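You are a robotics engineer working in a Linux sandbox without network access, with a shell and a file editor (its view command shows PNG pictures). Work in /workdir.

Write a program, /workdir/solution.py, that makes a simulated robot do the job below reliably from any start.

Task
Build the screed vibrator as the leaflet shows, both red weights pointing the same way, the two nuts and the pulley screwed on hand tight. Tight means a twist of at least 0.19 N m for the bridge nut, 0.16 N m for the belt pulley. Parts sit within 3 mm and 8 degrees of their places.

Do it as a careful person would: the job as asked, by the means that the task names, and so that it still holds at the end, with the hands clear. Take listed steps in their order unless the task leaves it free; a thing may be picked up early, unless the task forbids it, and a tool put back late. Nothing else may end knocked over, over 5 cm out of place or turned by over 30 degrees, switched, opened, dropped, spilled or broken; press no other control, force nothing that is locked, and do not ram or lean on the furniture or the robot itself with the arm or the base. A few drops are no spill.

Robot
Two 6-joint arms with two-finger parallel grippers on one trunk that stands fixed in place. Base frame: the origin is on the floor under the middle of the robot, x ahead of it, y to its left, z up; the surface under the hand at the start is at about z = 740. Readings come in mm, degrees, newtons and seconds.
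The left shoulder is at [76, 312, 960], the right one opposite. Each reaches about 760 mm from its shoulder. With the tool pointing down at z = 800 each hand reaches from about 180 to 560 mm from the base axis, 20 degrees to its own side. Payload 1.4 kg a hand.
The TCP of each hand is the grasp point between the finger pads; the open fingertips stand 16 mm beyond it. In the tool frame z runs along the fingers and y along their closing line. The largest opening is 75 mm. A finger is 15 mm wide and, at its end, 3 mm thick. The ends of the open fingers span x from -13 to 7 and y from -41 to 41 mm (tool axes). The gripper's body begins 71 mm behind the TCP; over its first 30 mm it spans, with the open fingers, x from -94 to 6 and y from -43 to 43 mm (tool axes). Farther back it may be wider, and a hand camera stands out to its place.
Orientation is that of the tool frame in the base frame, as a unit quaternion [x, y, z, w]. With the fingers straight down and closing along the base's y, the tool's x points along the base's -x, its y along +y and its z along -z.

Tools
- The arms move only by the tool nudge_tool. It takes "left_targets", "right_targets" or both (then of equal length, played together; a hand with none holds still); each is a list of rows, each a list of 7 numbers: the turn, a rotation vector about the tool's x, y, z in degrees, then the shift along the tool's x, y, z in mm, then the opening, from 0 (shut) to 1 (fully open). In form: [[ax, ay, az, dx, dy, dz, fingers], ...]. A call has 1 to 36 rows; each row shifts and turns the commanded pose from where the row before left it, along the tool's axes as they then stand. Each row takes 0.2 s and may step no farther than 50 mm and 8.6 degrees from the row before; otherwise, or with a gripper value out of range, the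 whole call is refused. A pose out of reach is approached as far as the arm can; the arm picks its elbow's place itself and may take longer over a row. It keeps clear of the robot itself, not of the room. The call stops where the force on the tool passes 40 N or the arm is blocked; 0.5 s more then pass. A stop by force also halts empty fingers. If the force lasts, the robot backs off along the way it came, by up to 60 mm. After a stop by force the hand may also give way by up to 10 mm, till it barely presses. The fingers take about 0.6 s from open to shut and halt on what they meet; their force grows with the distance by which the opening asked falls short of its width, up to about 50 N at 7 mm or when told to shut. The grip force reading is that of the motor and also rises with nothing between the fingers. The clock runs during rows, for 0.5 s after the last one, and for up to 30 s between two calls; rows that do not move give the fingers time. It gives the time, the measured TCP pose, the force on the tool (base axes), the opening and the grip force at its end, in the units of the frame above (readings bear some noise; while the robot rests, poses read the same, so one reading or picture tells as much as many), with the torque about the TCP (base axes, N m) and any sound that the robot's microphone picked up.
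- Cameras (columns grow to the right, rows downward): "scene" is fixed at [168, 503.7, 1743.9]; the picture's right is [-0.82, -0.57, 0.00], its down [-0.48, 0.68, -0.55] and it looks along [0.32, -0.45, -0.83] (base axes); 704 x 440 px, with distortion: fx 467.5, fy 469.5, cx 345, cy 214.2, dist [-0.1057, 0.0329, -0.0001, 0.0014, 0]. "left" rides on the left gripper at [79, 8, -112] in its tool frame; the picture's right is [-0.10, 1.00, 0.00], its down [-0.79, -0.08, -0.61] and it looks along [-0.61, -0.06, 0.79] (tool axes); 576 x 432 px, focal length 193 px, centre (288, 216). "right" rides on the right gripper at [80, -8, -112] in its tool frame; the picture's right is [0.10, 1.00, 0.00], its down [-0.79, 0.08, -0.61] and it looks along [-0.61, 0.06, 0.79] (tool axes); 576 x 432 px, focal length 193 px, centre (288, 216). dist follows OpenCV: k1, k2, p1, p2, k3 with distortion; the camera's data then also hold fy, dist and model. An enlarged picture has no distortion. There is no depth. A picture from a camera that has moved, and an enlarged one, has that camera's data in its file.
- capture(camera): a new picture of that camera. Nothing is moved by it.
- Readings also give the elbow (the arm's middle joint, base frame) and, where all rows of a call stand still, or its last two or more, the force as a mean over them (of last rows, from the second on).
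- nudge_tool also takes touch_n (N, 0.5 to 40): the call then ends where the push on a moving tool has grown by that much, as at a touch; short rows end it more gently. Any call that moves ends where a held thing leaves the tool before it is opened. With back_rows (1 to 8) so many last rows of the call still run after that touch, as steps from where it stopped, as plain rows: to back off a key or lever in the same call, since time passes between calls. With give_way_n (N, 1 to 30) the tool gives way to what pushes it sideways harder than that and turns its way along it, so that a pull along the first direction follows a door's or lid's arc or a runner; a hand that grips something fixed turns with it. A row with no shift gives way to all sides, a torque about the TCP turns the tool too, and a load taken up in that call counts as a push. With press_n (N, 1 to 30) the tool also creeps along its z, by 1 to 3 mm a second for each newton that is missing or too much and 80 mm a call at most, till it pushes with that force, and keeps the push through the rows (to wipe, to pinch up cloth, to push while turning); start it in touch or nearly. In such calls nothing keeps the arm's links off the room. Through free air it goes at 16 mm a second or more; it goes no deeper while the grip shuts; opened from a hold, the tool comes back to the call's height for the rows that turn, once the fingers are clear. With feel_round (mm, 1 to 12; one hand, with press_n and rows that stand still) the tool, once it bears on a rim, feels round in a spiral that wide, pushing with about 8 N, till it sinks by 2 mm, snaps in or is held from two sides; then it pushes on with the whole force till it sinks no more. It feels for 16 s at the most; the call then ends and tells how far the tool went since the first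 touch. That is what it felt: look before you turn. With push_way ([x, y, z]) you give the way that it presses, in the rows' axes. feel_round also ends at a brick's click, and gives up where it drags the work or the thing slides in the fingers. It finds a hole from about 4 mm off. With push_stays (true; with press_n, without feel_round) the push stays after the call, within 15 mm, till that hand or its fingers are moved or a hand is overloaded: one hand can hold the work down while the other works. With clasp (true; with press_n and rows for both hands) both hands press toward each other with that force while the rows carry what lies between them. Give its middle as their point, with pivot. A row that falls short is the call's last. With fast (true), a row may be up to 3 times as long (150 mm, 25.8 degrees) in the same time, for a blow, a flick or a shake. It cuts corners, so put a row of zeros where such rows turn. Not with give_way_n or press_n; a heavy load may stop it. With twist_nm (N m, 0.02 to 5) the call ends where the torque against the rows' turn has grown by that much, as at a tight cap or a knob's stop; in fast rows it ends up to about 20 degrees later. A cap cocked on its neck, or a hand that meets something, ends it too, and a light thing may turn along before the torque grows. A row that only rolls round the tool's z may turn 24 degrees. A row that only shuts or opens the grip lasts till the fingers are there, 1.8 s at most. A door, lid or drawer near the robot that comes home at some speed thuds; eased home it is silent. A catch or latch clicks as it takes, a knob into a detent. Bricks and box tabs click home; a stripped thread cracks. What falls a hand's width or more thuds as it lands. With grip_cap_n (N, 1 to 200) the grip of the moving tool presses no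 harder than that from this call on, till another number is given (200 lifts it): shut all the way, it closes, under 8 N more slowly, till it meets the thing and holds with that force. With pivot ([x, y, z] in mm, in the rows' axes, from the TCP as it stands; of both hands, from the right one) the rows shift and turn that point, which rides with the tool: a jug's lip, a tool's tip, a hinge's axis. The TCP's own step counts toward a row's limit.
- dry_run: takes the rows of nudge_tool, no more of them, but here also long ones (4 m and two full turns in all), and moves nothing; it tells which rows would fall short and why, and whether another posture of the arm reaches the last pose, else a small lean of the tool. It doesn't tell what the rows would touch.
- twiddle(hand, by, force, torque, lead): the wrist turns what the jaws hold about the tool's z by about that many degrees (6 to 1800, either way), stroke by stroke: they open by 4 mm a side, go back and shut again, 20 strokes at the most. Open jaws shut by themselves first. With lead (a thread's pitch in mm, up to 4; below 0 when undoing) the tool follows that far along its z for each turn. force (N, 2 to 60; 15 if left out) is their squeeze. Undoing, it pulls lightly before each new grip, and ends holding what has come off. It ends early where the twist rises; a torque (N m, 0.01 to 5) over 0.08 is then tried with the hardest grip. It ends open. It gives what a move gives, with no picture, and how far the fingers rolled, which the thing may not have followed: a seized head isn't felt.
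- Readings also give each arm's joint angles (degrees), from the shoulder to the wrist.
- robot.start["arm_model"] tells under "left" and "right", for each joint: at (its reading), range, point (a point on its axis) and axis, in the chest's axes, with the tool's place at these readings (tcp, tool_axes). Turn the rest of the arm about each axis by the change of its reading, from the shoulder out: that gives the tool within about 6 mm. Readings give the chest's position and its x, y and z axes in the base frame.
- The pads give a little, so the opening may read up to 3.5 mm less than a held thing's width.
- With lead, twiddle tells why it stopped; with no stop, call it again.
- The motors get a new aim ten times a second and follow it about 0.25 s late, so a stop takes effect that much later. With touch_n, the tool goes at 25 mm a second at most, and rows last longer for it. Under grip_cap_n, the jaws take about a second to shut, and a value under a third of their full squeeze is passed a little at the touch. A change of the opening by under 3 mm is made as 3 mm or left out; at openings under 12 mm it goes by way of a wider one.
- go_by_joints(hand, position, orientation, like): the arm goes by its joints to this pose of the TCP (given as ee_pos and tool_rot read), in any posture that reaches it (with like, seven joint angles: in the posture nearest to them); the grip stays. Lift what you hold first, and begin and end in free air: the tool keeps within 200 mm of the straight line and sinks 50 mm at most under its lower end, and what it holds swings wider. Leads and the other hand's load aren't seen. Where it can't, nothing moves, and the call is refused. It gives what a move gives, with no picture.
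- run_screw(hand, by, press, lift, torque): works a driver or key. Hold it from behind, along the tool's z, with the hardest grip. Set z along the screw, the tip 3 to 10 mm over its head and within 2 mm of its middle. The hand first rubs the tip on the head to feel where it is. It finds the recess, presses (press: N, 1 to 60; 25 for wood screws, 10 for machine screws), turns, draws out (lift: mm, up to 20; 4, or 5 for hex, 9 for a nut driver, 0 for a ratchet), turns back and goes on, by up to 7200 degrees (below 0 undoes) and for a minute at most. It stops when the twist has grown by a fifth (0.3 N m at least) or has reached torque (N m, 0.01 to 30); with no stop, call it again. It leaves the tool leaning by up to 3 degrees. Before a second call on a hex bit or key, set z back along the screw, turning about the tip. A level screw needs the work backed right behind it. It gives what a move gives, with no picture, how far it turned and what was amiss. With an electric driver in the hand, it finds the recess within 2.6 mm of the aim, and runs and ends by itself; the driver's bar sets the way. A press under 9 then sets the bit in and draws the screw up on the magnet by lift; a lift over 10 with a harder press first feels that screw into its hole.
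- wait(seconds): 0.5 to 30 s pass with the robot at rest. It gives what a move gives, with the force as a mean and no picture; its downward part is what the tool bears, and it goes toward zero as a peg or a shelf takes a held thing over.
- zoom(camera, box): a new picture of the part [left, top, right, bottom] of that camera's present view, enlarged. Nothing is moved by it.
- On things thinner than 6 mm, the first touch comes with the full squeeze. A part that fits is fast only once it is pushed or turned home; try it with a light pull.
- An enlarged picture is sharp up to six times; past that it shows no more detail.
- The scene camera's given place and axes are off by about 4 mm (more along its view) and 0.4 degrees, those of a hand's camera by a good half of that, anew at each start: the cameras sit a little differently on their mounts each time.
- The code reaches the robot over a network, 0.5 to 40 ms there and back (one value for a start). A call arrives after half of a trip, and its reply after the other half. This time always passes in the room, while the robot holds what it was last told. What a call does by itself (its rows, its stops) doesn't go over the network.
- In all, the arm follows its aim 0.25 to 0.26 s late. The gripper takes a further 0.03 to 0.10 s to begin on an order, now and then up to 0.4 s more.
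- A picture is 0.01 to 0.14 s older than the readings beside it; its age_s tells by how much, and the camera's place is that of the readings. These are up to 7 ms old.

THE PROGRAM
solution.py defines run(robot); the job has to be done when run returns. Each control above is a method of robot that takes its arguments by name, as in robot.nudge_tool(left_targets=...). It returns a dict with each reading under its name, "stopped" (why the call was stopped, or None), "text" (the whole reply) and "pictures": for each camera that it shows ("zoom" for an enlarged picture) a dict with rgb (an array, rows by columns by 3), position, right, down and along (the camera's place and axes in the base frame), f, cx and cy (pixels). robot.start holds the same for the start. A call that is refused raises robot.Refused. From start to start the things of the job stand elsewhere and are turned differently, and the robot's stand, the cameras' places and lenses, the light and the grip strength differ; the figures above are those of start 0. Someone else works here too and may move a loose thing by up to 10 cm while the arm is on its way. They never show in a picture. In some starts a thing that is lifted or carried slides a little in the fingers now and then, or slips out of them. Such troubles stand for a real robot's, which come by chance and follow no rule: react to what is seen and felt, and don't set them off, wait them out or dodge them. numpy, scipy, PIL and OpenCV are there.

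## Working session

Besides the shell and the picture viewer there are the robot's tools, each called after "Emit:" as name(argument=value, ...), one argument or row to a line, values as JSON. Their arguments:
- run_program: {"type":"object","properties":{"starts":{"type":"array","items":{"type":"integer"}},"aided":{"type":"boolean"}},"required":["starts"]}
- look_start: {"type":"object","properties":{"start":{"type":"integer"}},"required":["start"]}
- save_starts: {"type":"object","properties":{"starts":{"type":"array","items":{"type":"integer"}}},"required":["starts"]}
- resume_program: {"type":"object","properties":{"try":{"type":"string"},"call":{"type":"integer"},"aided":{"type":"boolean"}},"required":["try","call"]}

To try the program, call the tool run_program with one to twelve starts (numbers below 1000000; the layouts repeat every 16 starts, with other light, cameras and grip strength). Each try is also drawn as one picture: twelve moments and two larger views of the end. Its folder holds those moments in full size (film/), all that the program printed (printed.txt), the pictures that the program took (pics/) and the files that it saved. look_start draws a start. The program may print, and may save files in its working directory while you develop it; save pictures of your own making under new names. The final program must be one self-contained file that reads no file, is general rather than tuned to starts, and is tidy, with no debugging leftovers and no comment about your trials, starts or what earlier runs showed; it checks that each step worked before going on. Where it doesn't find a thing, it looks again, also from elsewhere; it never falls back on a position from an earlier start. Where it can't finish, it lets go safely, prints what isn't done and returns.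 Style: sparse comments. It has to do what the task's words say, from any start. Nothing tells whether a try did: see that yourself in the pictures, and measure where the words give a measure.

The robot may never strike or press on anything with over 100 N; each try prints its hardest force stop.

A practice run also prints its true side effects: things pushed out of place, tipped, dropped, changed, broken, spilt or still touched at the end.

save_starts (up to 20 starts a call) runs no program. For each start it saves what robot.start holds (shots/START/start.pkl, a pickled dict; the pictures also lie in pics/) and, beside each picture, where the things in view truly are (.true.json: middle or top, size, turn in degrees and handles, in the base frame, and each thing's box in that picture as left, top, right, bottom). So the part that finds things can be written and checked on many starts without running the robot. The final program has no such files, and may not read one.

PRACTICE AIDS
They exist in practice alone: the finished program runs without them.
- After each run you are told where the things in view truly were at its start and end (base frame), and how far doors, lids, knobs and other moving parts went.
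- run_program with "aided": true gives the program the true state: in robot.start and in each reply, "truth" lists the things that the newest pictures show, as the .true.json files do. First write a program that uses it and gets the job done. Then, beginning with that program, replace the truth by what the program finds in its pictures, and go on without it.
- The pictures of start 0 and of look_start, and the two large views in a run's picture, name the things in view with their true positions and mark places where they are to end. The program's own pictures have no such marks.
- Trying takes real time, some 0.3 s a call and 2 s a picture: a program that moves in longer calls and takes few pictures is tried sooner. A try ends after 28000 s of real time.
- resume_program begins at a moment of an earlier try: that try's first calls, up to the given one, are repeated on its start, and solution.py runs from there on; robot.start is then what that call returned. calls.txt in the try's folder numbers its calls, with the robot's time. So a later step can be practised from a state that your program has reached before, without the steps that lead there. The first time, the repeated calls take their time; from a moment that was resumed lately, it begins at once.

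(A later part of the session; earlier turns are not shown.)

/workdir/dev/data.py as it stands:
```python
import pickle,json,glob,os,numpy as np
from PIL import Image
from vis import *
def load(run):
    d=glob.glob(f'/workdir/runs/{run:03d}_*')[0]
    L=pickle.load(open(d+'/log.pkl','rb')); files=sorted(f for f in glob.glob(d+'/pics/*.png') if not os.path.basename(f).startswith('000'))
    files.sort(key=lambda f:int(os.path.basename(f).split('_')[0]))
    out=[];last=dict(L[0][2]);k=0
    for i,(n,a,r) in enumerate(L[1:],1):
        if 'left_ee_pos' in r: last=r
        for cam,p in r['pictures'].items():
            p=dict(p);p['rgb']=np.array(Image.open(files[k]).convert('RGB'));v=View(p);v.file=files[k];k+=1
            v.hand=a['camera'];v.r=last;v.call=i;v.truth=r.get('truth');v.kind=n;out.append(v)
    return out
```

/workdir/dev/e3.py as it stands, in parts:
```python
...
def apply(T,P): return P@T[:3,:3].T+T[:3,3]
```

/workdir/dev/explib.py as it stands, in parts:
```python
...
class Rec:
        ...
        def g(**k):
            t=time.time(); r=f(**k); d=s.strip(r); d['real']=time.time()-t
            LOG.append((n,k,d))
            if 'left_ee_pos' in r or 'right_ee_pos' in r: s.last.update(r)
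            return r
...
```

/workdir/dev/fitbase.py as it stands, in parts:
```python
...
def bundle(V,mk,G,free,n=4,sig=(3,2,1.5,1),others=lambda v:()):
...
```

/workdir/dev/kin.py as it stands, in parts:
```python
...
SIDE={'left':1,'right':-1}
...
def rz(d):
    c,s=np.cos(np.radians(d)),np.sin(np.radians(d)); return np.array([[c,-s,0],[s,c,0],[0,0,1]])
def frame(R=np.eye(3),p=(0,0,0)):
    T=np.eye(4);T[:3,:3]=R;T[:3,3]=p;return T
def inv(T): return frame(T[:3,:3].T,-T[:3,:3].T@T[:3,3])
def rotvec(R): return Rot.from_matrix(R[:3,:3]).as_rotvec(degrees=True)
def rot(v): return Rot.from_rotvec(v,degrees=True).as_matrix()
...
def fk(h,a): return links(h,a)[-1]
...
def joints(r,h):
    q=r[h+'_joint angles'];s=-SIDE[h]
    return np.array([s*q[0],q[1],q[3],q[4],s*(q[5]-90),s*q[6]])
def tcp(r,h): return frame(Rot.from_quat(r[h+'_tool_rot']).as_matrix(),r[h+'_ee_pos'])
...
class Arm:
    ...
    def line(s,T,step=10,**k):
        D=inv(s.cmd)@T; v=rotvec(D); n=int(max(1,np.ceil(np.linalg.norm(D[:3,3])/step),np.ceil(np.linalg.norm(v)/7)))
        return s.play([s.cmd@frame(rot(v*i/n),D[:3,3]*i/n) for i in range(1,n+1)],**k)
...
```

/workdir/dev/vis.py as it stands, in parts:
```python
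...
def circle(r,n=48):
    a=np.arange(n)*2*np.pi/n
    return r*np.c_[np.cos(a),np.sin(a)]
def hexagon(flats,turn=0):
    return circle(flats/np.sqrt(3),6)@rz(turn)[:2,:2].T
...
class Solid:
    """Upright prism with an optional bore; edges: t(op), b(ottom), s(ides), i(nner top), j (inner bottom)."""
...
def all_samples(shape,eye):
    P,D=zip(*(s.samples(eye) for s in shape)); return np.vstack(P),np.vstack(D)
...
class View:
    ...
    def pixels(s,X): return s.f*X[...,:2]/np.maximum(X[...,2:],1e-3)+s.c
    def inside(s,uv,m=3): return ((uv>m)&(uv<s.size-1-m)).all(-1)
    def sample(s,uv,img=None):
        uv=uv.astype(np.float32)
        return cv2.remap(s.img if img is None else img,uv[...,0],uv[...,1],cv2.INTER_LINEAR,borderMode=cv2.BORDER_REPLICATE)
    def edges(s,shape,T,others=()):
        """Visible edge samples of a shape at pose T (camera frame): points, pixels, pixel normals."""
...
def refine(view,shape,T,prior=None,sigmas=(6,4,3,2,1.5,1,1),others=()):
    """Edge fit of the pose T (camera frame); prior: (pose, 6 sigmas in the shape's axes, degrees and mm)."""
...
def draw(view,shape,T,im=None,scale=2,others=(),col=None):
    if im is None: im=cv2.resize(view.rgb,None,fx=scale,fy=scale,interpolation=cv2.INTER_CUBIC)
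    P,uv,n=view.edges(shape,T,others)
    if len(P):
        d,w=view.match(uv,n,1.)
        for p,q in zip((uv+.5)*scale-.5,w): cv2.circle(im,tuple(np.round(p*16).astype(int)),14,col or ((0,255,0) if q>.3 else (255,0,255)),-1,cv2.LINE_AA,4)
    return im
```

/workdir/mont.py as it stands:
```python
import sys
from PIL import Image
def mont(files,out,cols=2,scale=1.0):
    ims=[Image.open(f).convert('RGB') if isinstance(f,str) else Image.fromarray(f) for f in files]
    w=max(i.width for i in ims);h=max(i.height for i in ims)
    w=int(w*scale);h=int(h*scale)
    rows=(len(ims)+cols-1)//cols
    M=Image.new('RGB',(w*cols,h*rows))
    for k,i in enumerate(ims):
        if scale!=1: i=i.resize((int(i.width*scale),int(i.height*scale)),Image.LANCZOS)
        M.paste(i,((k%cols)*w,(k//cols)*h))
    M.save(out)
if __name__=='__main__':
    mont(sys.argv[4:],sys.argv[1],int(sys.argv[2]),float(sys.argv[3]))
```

View /workdir/v/a.png

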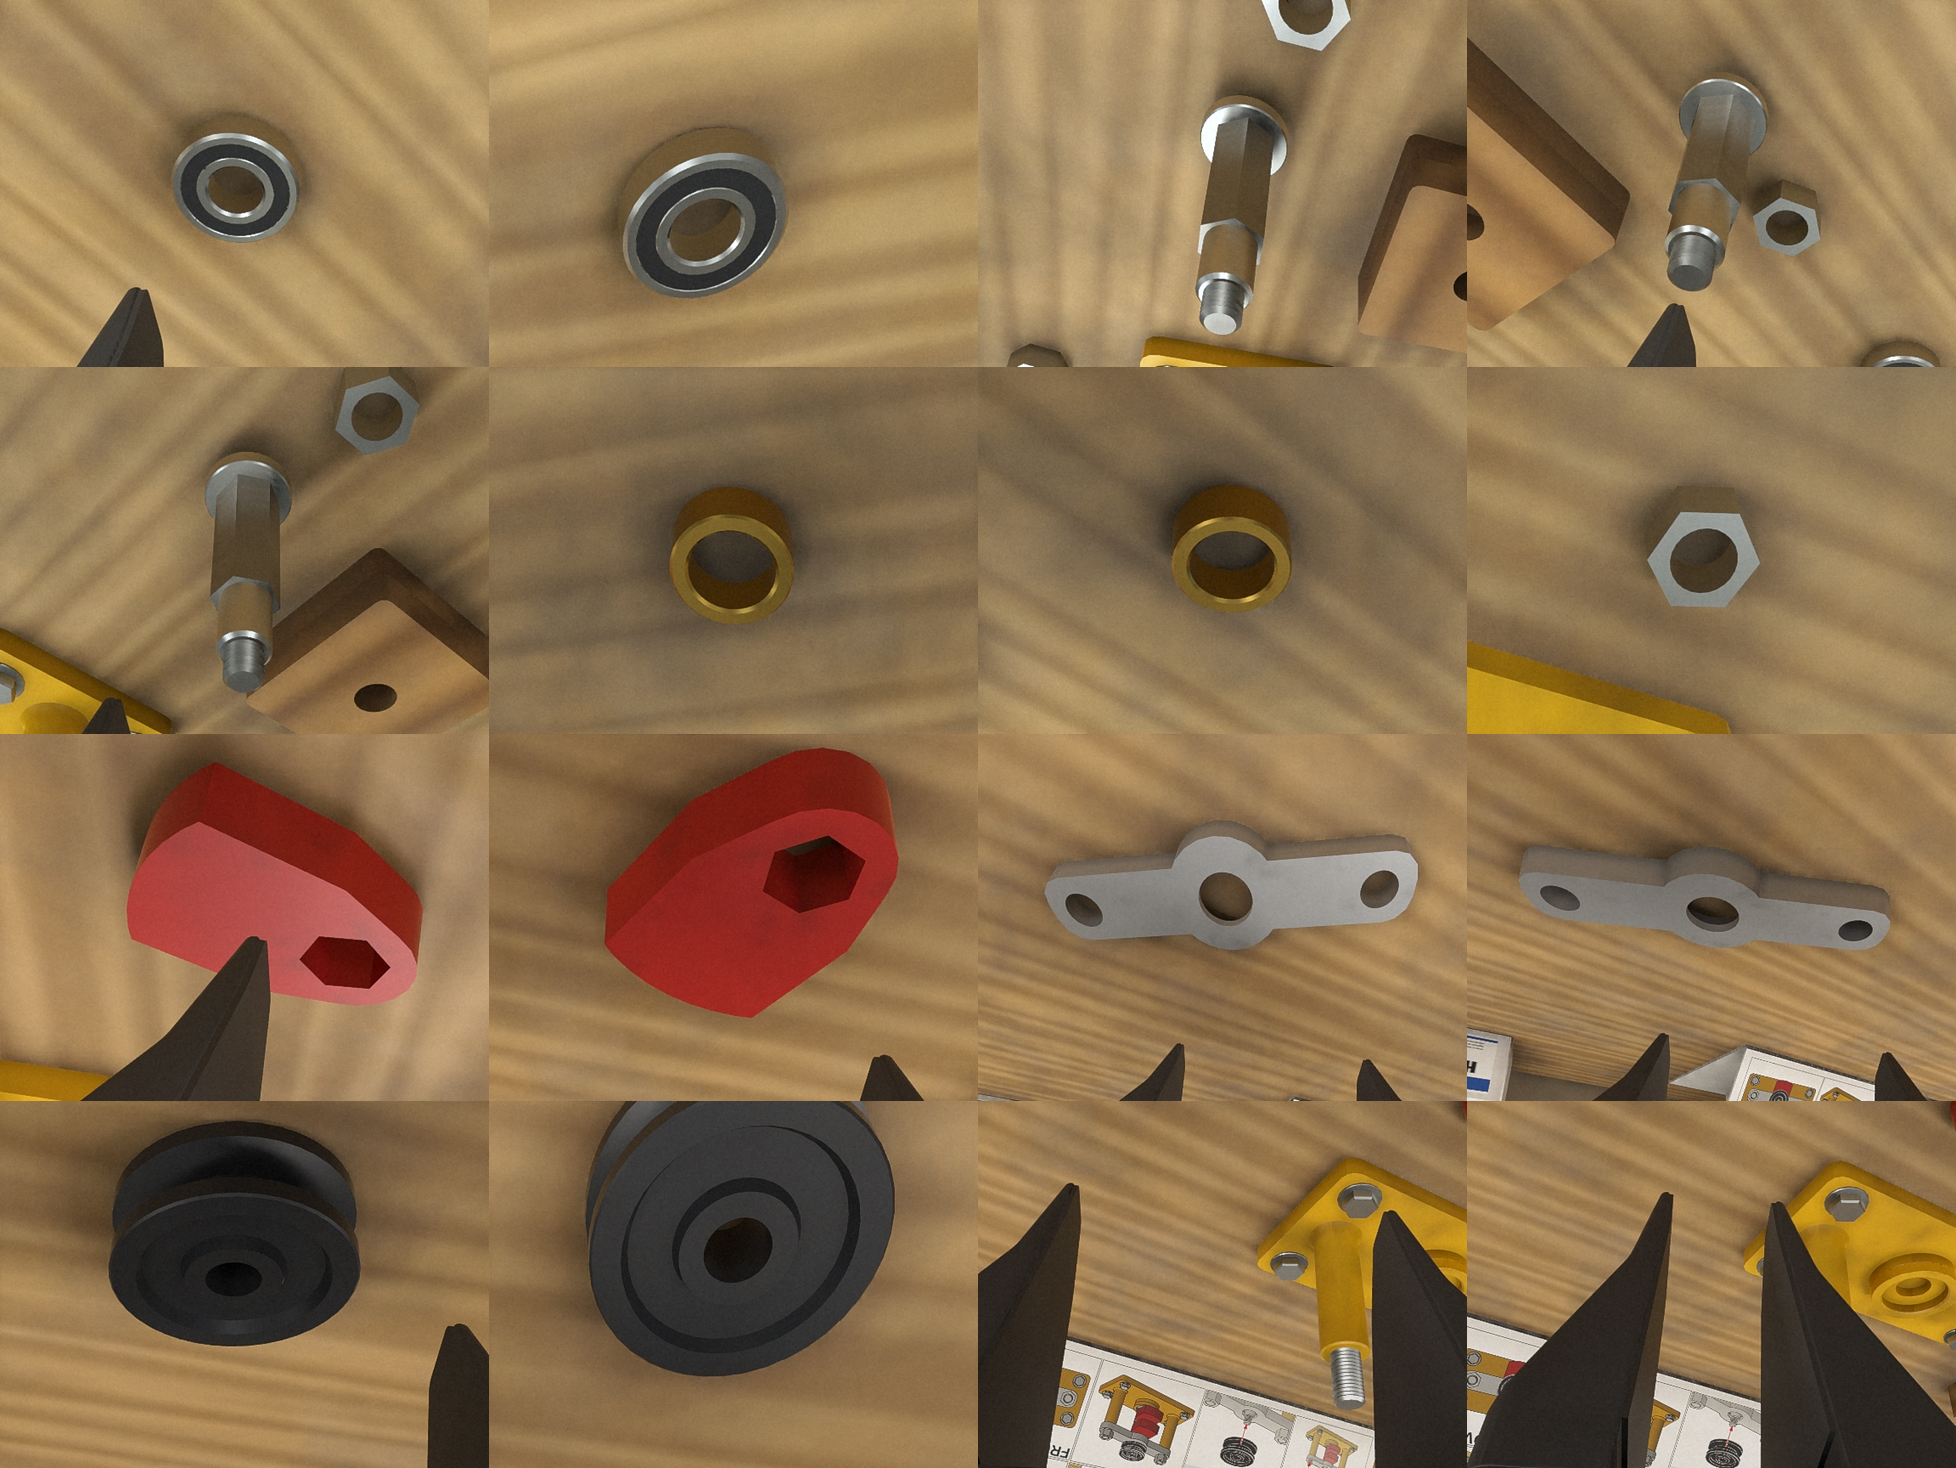

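```bash
cd /workdir; d=runs/005_start0; python3 mont.py v/a.png 2 1.5 $(ls $d/pics/*zoom.png | sed -n '47p;48p'); for f in $(ls $d/pics/*zoom.json | sed -n '47p;48p'); do cat $f; echo; done
```

```text
{"position": [168.0, 503.7, 1743.9], "right": [-0.8205, -0.5716, 0.0], "down": [-0.4766, 0.6841, -0.5521], "along": [0.3156, -0.453, -0.8338], "f": 1011.6, "cx": 300.8, "cy": 409.3, "age_s": 0.084}
{"position": [168.0, 503.7, 1743.9], "right": [-0.8205, -0.5716, 0.0], "down": [-0.4766, 0.6841, -0.5521], "along": [0.3156, -0.453, -0.8338], "f": 1011.6, "cx": 300.8, "cy": 409.3, "age_s": 0.096}
```

View /workdir/v/a.png

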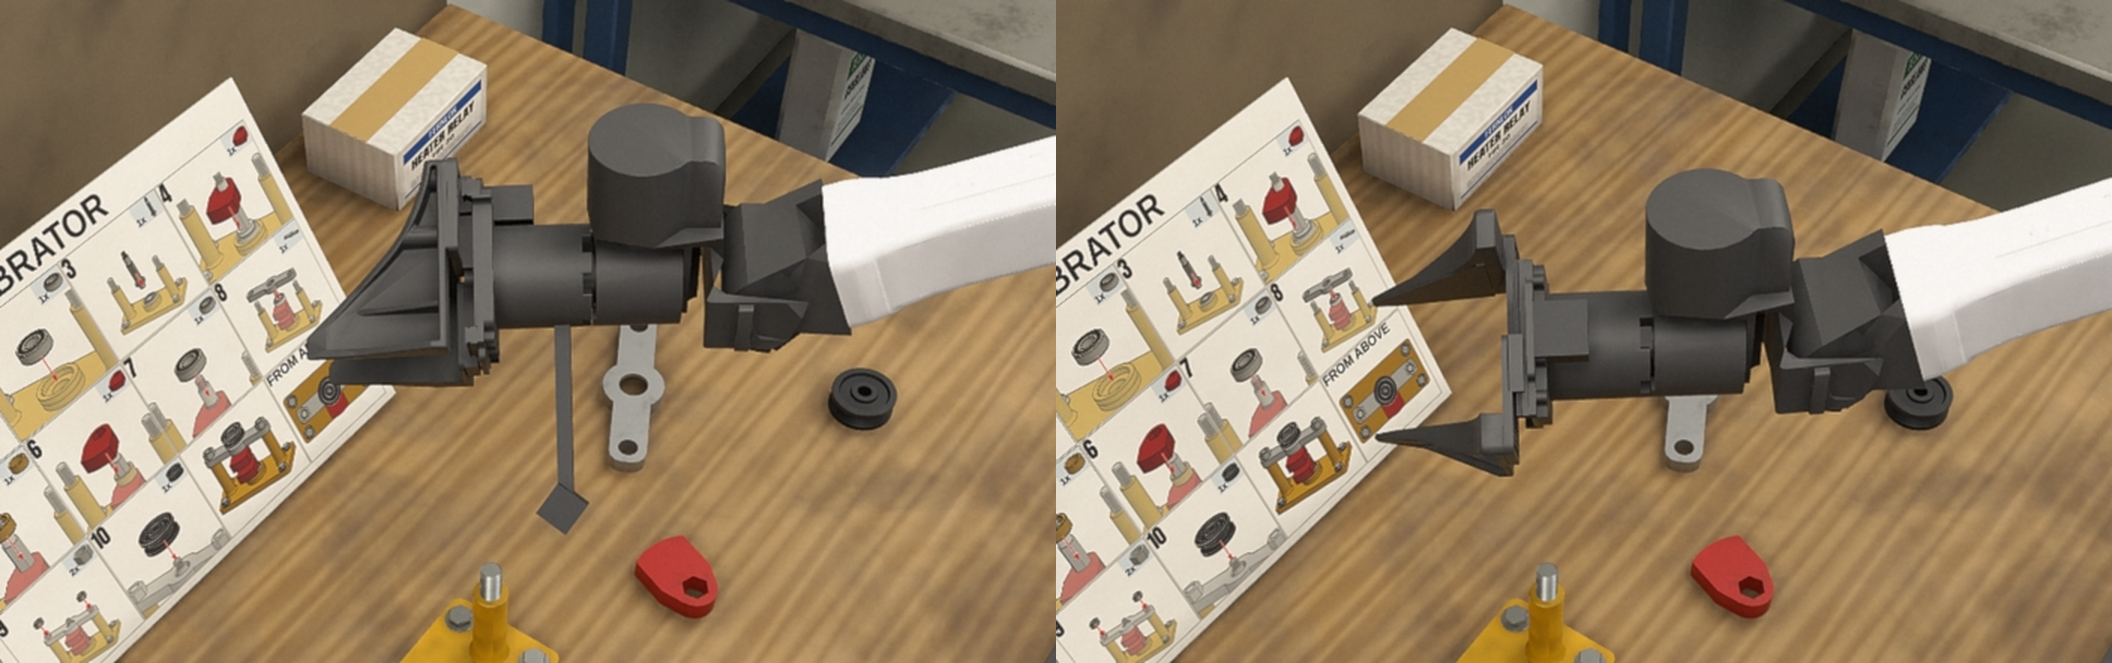

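```bash
cd /workdir; cat > dev/cal0.py <<'EOF'
import sys;sys.path.insert(0,'/workdir/dev');sys.path.insert(0,'/workdir')
from data import *
from scipy.optimize import least_squares
np.set_printoptions(precision=2,suppress=True,linewidth=170)
D=[d for d in pickle.load(open('/workdir/v/cal4.pkl','rb')) if d[4]>.75]
X0={}
for h in SIDE:
    Xm=np.mean([(inv(tcp(d[1],h))@d[2]) for d in D if d[0]==h],0); X0[h]=frame(Rot.from_matrix(Xm[:3,:3]).as_matrix(),Xm[:3,3])
def cam(x,h,r,told):
    o=x[3:15] if h=='left' else x[15:27]; a=joints(r,h)
    return fk(h,a+o[:6])@inv(fk(h,a))@told@inv(X0[h])@X0[h]@frame(rot(o[6:9]),o[9:])
def res(x):
    B=frame(rz(x[2]),(502+x[0],47+x[1],740)); o=[]
    for h,r,told,M,q in D:
        e=inv(cam(x,h,r,told))@B@inv(M); o.append(np.r_[rotvec(e)/.15,e[:3,3]/1.])
    return np.r_[np.ravel(o),x[3:]/np.tile([2]*6+[.25]*3+[2]*3,2)]
s=least_squares(res,np.zeros(27)); CAL=s.x
if __name__=='__main__':
    print(s.x[:3],s.x[3:15],s.x[15:],s.fun[:6*len(D)].reshape(-1,6).std(0),sep='\n'); print(X0)
    from mont import mont
    V=load(5)
    for v in V[:42]: v.T=cam(CAL,v.hand,v.r,v.told)
    def plane(v,o,ex,ey,w,h,res=.1):
        a,b=np.meshgrid(np.arange(-w,w,res),np.arange(-h,h,res)); P=np.array(o)+a[...,None]*ex+b[...,None]*ey
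        im=v.sample(v.pixels(apply(inv(v.T),P)),v.rgb)
        for k in range(-100,101,10):
            cv2.line(im,(int((k+w)/res),0),(int((k+w)/res),im.shape[0]),(0,255,255) if k else (255,255,255),1); cv2.line(im,(0,int((k+h)/res)),(im.shape[1],int((k+h)/res)),(0,255,255) if k else (255,255,255),1)
        return im
    ims=[]
    for i in (25,26): ims.append(plane(V[i],(433,-167,758),rz(69)[:,0],-rz(69)[:,1],45,50))
    e=V[7].T[:3,3]-(502,280,0); e[2]=0;e/=np.linalg.norm(e)
    ims.append(plane(V[6],(502,280,790),np.cross((0,0,1),e),np.array([0,0,-1.]),30,60,.12))
    mont(ims,'/workdir/v/a.png',3,.7)
    mont([plane(V[30],(572,-321,754),rz(118)[:,0],-rz(118)[:,1],100,35,.125)],'/workdir/v/b.png',1)
EOF
python3 dev/cal0.py
```

```text
[16.56 -2.29 -0.91]
[-1.05 -0.02  0.18 -0.47 -0.86  2.86  0.23  0.03  0.15 -1.75 -0.37 -7.07]
[-0.8   1.66 -1.97  3.49  1.37  1.44 -0.06 -0.02  0.1  -2.11 -0.25  1.4 ]
[0.61 1.01 0.64 1.06 1.03 0.81]
{'left': array([[  -0.1 ,   -0.79,   -0.61,   79.31],
       [   1.  ,   -0.08,   -0.06,    7.06],
       [  -0.  ,   -0.61,    0.79, -111.74],
       [   0.  ,    0.  ,    0.  ,    1.  ]]), 'right': array([[   0.1 ,   -0.79,   -0.61,   79.17],
       [   1.  ,    0.08,    0.06,   -7.83],
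       [  -0.  ,   -0.61,    0.79, -112.43],
       [   0.  ,    0.  ,    0.  ,    1.  ]])}
```

View /workdir/v/a.png

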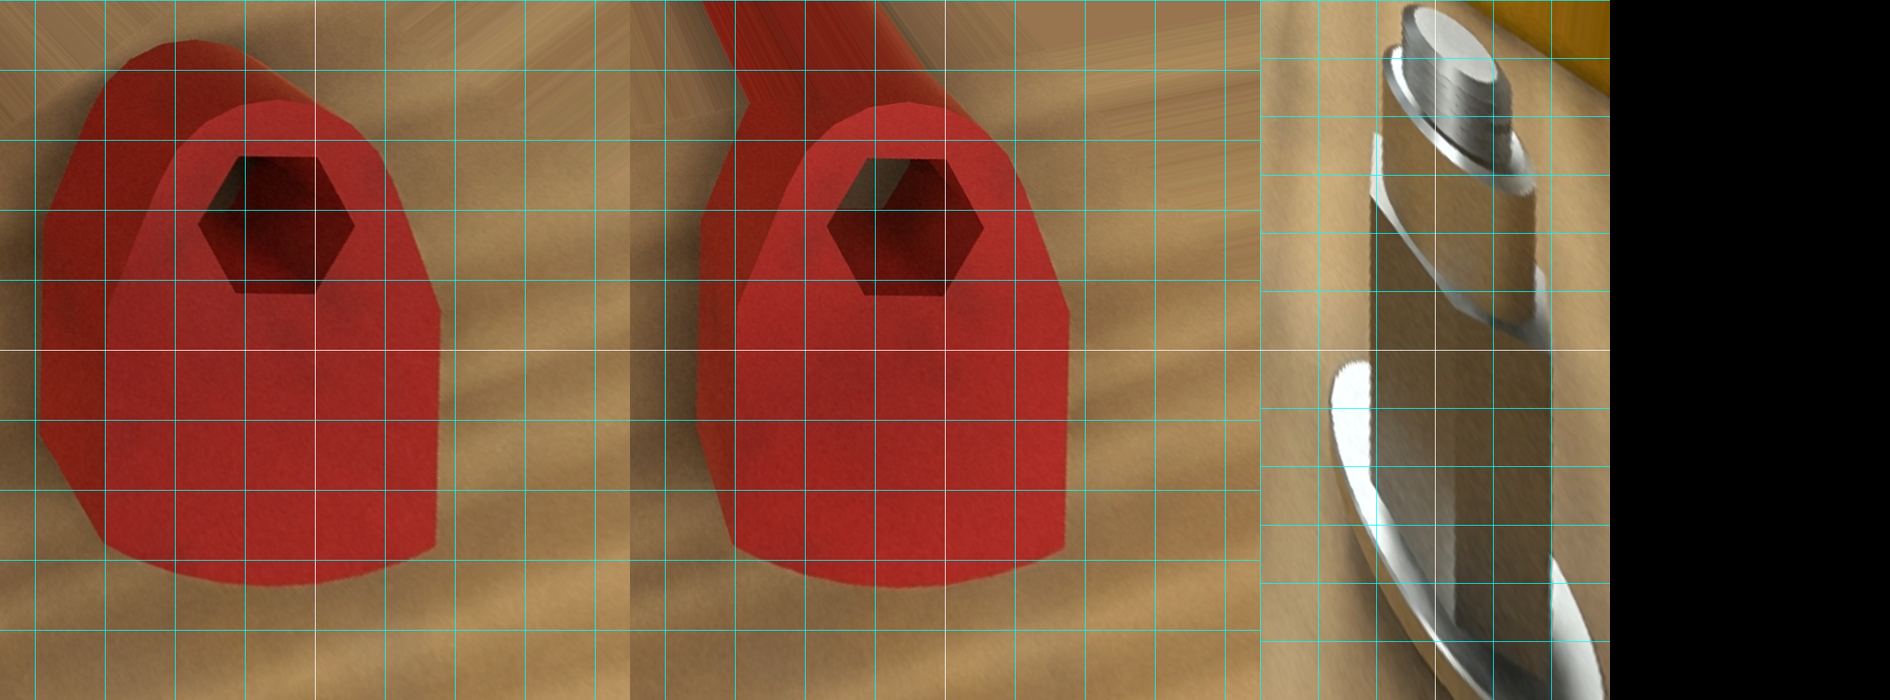

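View /workdir/v/b.png

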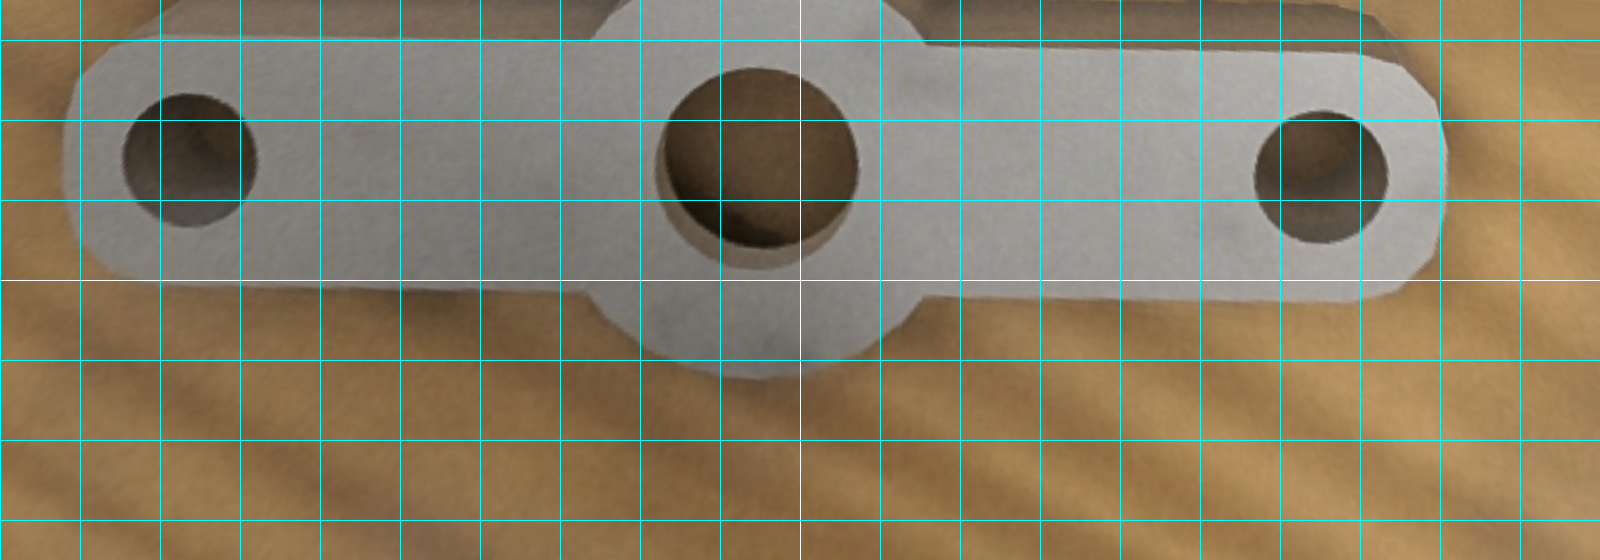

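```bash
cd /workdir; cat >> dev/vis.py <<'EOF'

def flatten(view,F,half,res):
    """The picture resampled onto the xy plane of frame F (camera frame), as a field of doubled edge angles."""
    ax=np.arange(-int(half/res),int(half/res)+1)*res
    X=F[:3,3]+ax[None,:,None]*F[:3,0]+ax[:,None,None]*F[:3,1]
    uv=view.pixels(X); ok=view.inside(uv,1)&(X[...,2]>20)
    px=res*view.f/np.linalg.norm(F[:3,3])
    img=view.sample(uv,cv2.GaussianBlur(view.img,(0,0),.45*px) if px>1.5 else None)
    gx,gy=(cv2.Sobel(img,cv2.CV_32F,*d,scale=.125) for d in ((1,0),(0,1)))
    xx,yy,xy=(gx*gx).sum(2),(gy*gy).sum(2),(gx*gy).sum(2)
    field=np.dstack([xx-yy,2*xy])*(ok/(xx+yy+150))[...,None]
    return cv2.GaussianBlur(field.astype(np.float32),(0,0),.8)
def stamp(xy,d,res,n):
    t=np.zeros((2*n+1,2*n+1,2),np.float32); a=2*np.arctan2(d[:,1],d[:,0])
    ij=np.clip(np.round(xy/res).astype(int)+n,0,2*n)
    np.add.at(t,(ij[:,1],ij[:,0]),-np.c_[np.cos(a),np.sin(a)]/len(a))
    return t
def search(view,shape,T,top,radius,yaws=(0,),res=.7,others=(),count=3):
    """Best poses near T (camera frame), by sliding the shape's edges over the plane at its height top."""
    eye=inv(T)[:3,3]; flat=lambda P:(eye+(P-eye)*((top-eye[2])/np.minimum(P[:,2]-eye[2],-1))[:,None])[:,:2]
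    sets=[]
    for yaw in yaws:
        Y=frame(rz(yaw)); P,_,_=view.edges(shape,T@Y,others)
        if len(P)>=10:
            D=all_samples(shape,inv(T@Y)[:3,3])[1][view.keep]; xy=flat(apply(Y,P))
            sets.append((Y,xy,flat(apply(Y,P+.1*D))-xy))
    if not sets: return []
    n=int(min(150,max(abs(xy).max() for _,xy,_ in sets))/res)+1
    field=flatten(view,T@frame(p=(0,0,top)),n*res+radius,res); found=[]
    for Y,xy,d in sets:
        score=cv2.matchTemplate(field,stamp(xy,d,res,n),cv2.TM_CCORR); m=(len(score)-1)/2
        for _ in range(count):
            i,j=np.unravel_index(score.argmax(),score.shape)
            found.append((float(score[i,j]),T@frame(p=((j-m)*res,(i-m)*res,0))@Y))
            cv2.circle(score,(int(j),int(i)),int(2.5/res),-1,-1)
    return sorted(found,key=lambda f:-f[0])[:count]
EOF
cat > dev/fitparts.py <<'EOF'
import sys;sys.path.insert(0,'/workdir/dev');sys.path.insert(0,'/workdir')
from fitbase import *
import cal0
def maker(fn,G):
    cn=[]
    def mk(G):
        S=[]
        def add(*a,**k): S.append(Solid(*a,**k,counts=cn[len(S)] if cn else None))
        fn(type('g',(),G),add); return S
    cn+= [s.counts for s in mk(G)]
    return mk
def bearing(g,add):
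    add(20,0,g.h-g.c,bore=g.b,edges='t',step=2); add(g.r1,g.h-g.c,g.h,bore=g.r2,edges='ti',step=1.5); add(g.b2,g.h-g.c,g.h,bore=g.b,edges='t',step=1.5)
def shaft(g,add):
    add(8.45,0,g.z1,edges=''); add(15,g.z1,g.z2,edges='tb',step=1.5); add(hexagon(g.af),g.z2,g.z3,edges='tbs',step=1.5); add(g.r,g.z3,g.z4,edges='tbs',step=1.5); add(g.rt,g.z4,101,edges='bs',step=1.5); add(g.rc,101,102,edges='t',step=1.2)
def spacer(g,add): add(16,0,g.h,bore=g.b,edges='tbsj',step=1.5); add(g.o2,g.h,13,bore=g.b2,edges='i',step=1.5)
def nut(g,add): add(hexagon(24,30),0,g.h,bore=g.b,edges='ti',step=1)
def weight(g,add):
    a=np.radians(np.linspace(g.a,180-g.a,7)); w=np.arcsin(24/g.R); b=np.linspace(-w,w,9)
    add(np.vstack([[(24,-g.k)],g.r*np.c_[np.cos(a),np.sin(a)],[(-24,-g.k)],g.R*np.c_[np.sin(b),-np.cos(b)]]),0,g.h,bore=hexagon(g.af),step=1.5)
def bridge(g,add):
    a=np.radians(np.arange(0,91,30))
    add(g.R,0,g.h,bore=g.b,edges='tbi'); 
    for s in (-1,1):
        arc=g.c*np.c_[np.cos(a),np.sin(a)]+(g.L-72-g.c,g.w-g.c); o=np.vstack([arc,[(-72+18,g.w),(-72+18,-g.w)],arc[::-1]*(1,-1)])
        add(o*s,0,g.h,bore=g.e,at=(72*s,0),edges='tbi')
    add(g.b+1,g.p,g.h,bore=g.b,edges='j')
def pulley(g,add):
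    add(28,0,g.f,edges='tbs'); add(18,g.f,g.h-g.f,edges=''); add(28,g.h-g.f,g.h,bore=g.r1,edges='tbsi'); add(g.r1,g.h-g.f,g.h-3,edges='');add(g.r2,g.h-3,g.h,bore=g.b,edges='ti',step=1.5)
J=[(bearing,dict(h=12,c=.8,b=8.7,r1=17,r2=11.2,b2=9.3),(527,433,740),0,12,['b','r1','r2','b2','c']),
   (shaft,dict(z1=12,z2=16,af=19,z3=65,r=8.4,z4=87,rt=6,rc=4.6),(502,280,740),-90,16,None),
   (spacer,dict(h=12.3,b=11.4,o2=15.3,b2=12),(337,166,740),0,13,None),
   (nut,dict(h=13,b=8),(421,115,740),77,13,['b']),
   (weight,dict(a=35,r=18,k=12,R=52,h=18,af=19.8),(417,-161,740),69,18,None),
   (bridge,dict(R=27,h=14,b=13,c=12,L=88,w=16,e=8.5,p=8),(572,-321,740),118,14,None),
   (pulley,dict(f=3,h=20,r1=22,r2=11,b=6),(401,-424,740),0,20,None)]
V=load(5); ims=[]
for k,(fn,G,p,yaw,top,free) in enumerate(J):
    mk=maker(fn,G); W=V[6*k:6*k+6]
    for v in W:
        v.T=cal0.cam(cal0.CAL,v.hand,v.r,v.told); T=inv(v.T)@frame(rz(yaw),p)
        c=search(v,mk(G),T,top,15,yaws=(0,30) if fn is shaft else (0,)); v.prior=(c[0][1],[1,1,5,9,9,4])
        v.M=max((refine(v,mk(G),t,(t,v.prior[1])) for _,t in c),key=lambda r:r[1])[0]
    for _ in range(2): bundle(W,mk,G,free or list(G))
    print(fn.__name__,np.array([[v.q,*(v.T@v.M)[:3,3],*rotvec(v.T@v.M@frame(rz(-yaw)))] for v in W]),sep='\n')
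    ims+=[draw(v,mk(G),v.M,scale=1.5)[50:600,130:730] for v in W[:2]]
mont(ims[:4]+ims[4:10:2]+ims[10:14:2],'/workdir/v/a.png',3)
EOF
time python3 dev/fitparts.py
```

```text
{'h': 12, 'c': 1.21, 'b': 8.7, 'r1': 16.94, 'r2': 11.93, 'b2': 9.36} 0.85
{'h': 12, 'c': 1.18, 'b': 8.7, 'r1': 16.94, 'r2': 12.0, 'b2': 9.36} 0.85
bearing
[[  0.86 530.53 429.18 737.31  -0.01   0.38  -0.  ]
 [  0.82 530.89 428.36 739.39   0.39   0.02   0.  ]
 [  0.92 530.15 429.4  738.72   0.25   0.26  -0.  ]
 [  0.85 529.53 430.69 738.8    0.34   0.13   0.  ]
 [  0.82 529.42 430.6  737.1   -0.22   0.29   0.  ]
 [  0.82 530.41 429.41 739.01   0.47   0.2    0.  ]]
{'z1': 10.57, 'z2': 13.11, 'af': 19.38, 'z3': 65.17, 'r': 8.43, 'z4': 86.4, 'rt': 6.03, 'rc': 4.55} 0.68
{'z1': 10.83, 'z2': 12.44, 'af': 19.48, 'z3': 65.1, 'r': 8.46, 'z4': 86.21, 'rt': 6.07, 'rc': 4.52} 0.74
shaft
[[  0.83 503.84 271.03 737.92  -0.02   0.11  -1.11]
 [  0.71 505.45 277.3  738.31   0.71  -0.19  -0.73]
 [  0.72 506.38 274.42 738.37  -0.09  -0.31  -0.59]
 [  0.7  504.24 271.15 736.38  -0.83   0.03  -1.11]
 [  0.66 507.12 277.53 739.85   0.11   0.4   -0.32]
 [  0.82 504.49 276.8  738.51   0.5    0.12  -0.55]]
{'h': 12.22, 'b': 11.63, 'o2': 15.3, 'b2': 12.15} 0.87
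{'h': 12.2, 'b': 11.64, 'o2': 15.3, 'b2': 12.16} 0.88
spacer
[[  0.86 336.56 164.05 737.79   0.06  -0.14   0.  ]
 [  0.85 336.73 164.31 738.19   0.3   -0.17  -0.  ]
 [  0.93 335.96 163.43 736.82  -0.32   0.3    0.  ]
 [  0.93 335.43 164.22 736.4   -0.07   0.32  -0.  ]
 [  0.82 335.5  163.56 738.14  -0.     0.09  -0.  ]
 [  0.86 336.54 164.14 736.46  -0.07   0.14   0.  ]]
{'h': 13, 'b': 8.2} 0.97
{'h': 13, 'b': 8.2} 0.97
nut
[[  1.   419.18 110.04 740.62   0.12   0.1   -0.69]
 [  0.94 420.   112.82 739.38   0.09   0.18  -0.39]
 [  1.   419.41 113.76 739.12   0.16   0.13  -0.43]
 [  0.88 419.29 110.7  740.26  -0.02   0.05  -0.5 ]
 [  1.   419.07 111.93 739.75   0.03   0.17  -0.49]
 [  1.   420.03 113.84 738.61   0.11   0.15  -0.33]]
{'a': 31.61, 'r': 18.09, 'k': 11.74, 'R': 52.02, 'h': 18.01, 'af': 19.68} 0.94
{'a': 31.41, 'r': 18.09, 'k': 11.76, 'R': 52.02, 'h': 18.0, 'af': 19.68} 0.94
weight
[[   0.93  414.37 -169.41  737.62   -0.37    0.3    -1.04]
 [   0.94  414.78 -165.58  739.35   -0.31    0.33   -1.08]
 [   0.9   414.97 -165.99  739.34   -0.31    0.38   -1.16]
 [   0.93  415.61 -169.31  739.57   -0.42    0.33   -1.24]
 [   0.97  413.17 -167.42  737.93   -0.36    0.27   -0.88]
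 [   0.94  414.71 -165.58  738.91   -0.26    0.25   -1.05]]
{'R': 26.91, 'h': 13.98, 'b': 12.87, 'c': 12.09, 'L': 88.07, 'w': 16.07, 'e': 8.47, 'p': 9.73} 0.69
{'R': 26.91, 'h': 13.99, 'b': 12.87, 'c': 12.09, 'L': 88.07, 'w': 16.07, 'e': 8.47, 'p': 9.74} 0.69
bridge
[[   0.78  564.09 -332.28  736.84   -0.47    0.28   -1.02]
 [   0.79  566.94 -334.09  737.87   -0.61    0.26   -1.15]
 [   0.79  563.43 -331.67  736.23   -0.61    0.2    -0.68]
 [   0.82  563.61 -328.9   737.38   -0.45    0.25   -0.86]
 [   0.76  561.95 -331.59  736.15   -0.39    0.29   -0.84]
 [   0.19  564.83 -323.28  742.      0.2     0.14   -0.2 ]]
{'f': 4.11, 'h': 19.67, 'r1': 22.02, 'r2': 11.03, 'b': 6.34} 0.66
{'f': 4.09, 'h': 19.23, 'r1': 21.99, 'r2': 10.95, 'b': 6.32} 0.71
pulley
[[   0.61  391.72 -438.38  739.32   -0.63    0.64   -0.  ]
 [   0.74  390.69 -436.12  738.59   -0.81    1.31   -0.  ]
 [   0.78  393.12 -430.73  740.15   -0.98    0.54    0.  ]
 [   0.88  391.26 -434.48  739.45   -0.29    0.62   -0.  ]
 [   0.64  394.7  -432.69  742.94   -0.75    0.43   -0.  ]
 [   0.63  393.22 -436.44  740.89   -0.79    0.62    0.  ]]
real	0m7.658s
user	0m7.677s
sys	0m0.168s
```

View /workdir/v/a.png

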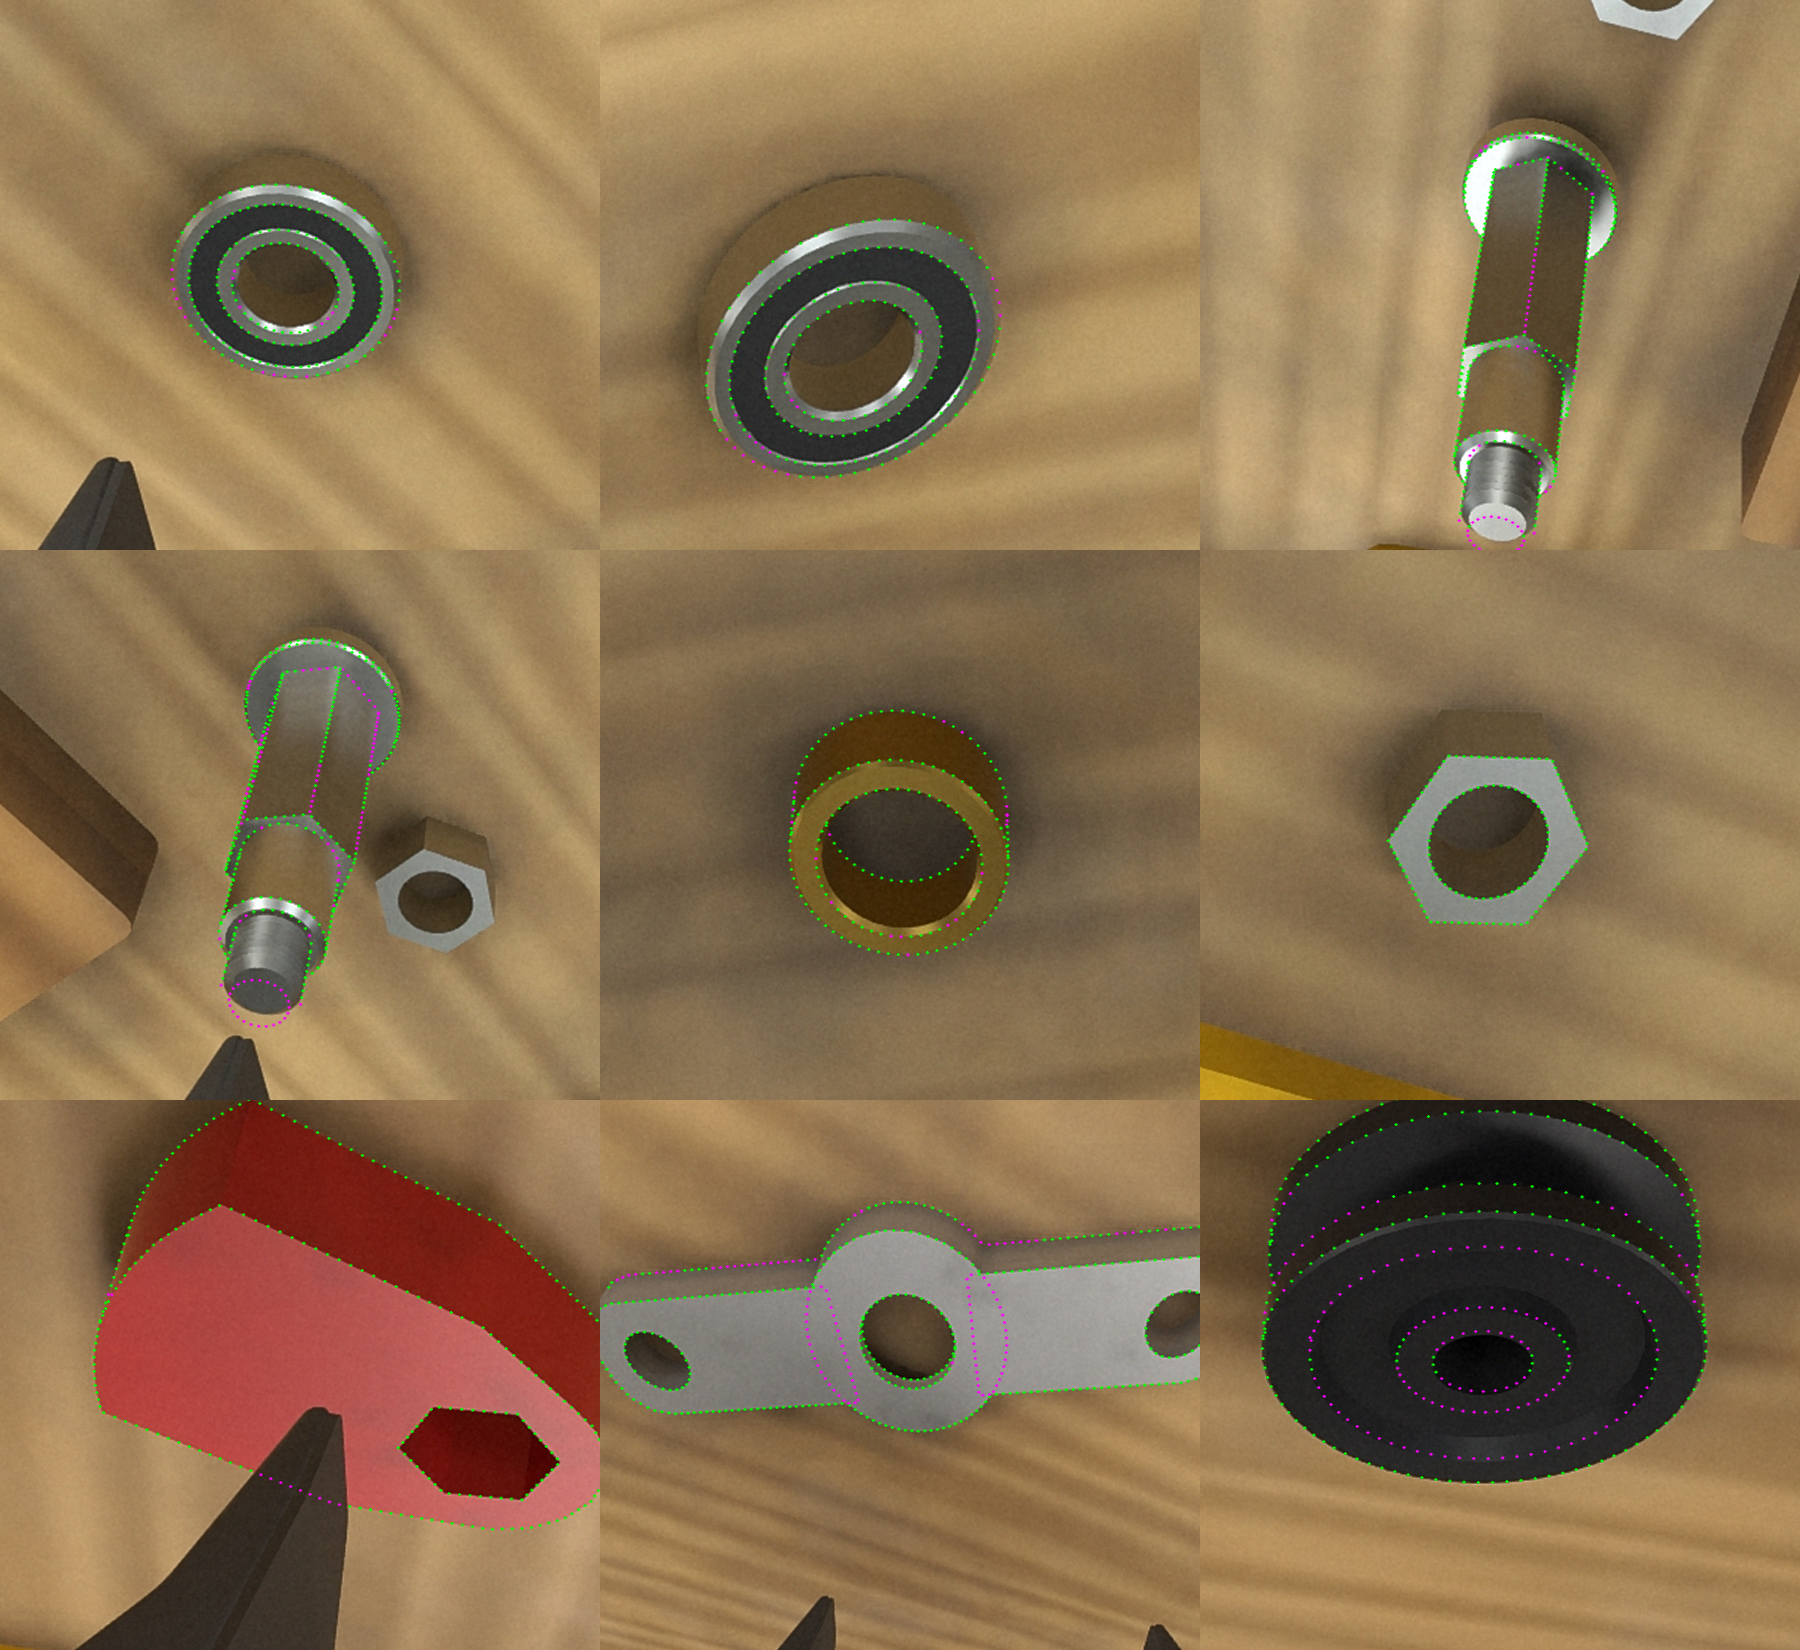

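```bash
cd /workdir
python3 - <<'EOF'
import sys;sys.path.insert(0,'dev')
from data import *
from mont import mont
V=load(5)
ims=[]
for v in (V[42],V[44]):
    im=cv2.resize((np.clip(v.rgb/160.,0,1)**.6*255).astype(np.uint8),None,fx=1.7,fy=1.7,interpolation=cv2.INTER_CUBIC)
    for k in range(0,576,50):
        cv2.putText(im,str(k),(int(k*1.7),12),0,.4,(0,0,255)); cv2.putText(im,str(k),(0,int(k*1.7)),0,.4,(0,0,255))
        for j in range(0,432,50): cv2.circle(im,(int(k*1.7),int(j*1.7)),1,(0,0,255),-1)
    ims.append(im); print(v.f,v.c)
mont(ims,'v/a.png',2)
EOF
```

```text
696.3 [287.5 215.5]
696.3 [287.5 215.5]
```

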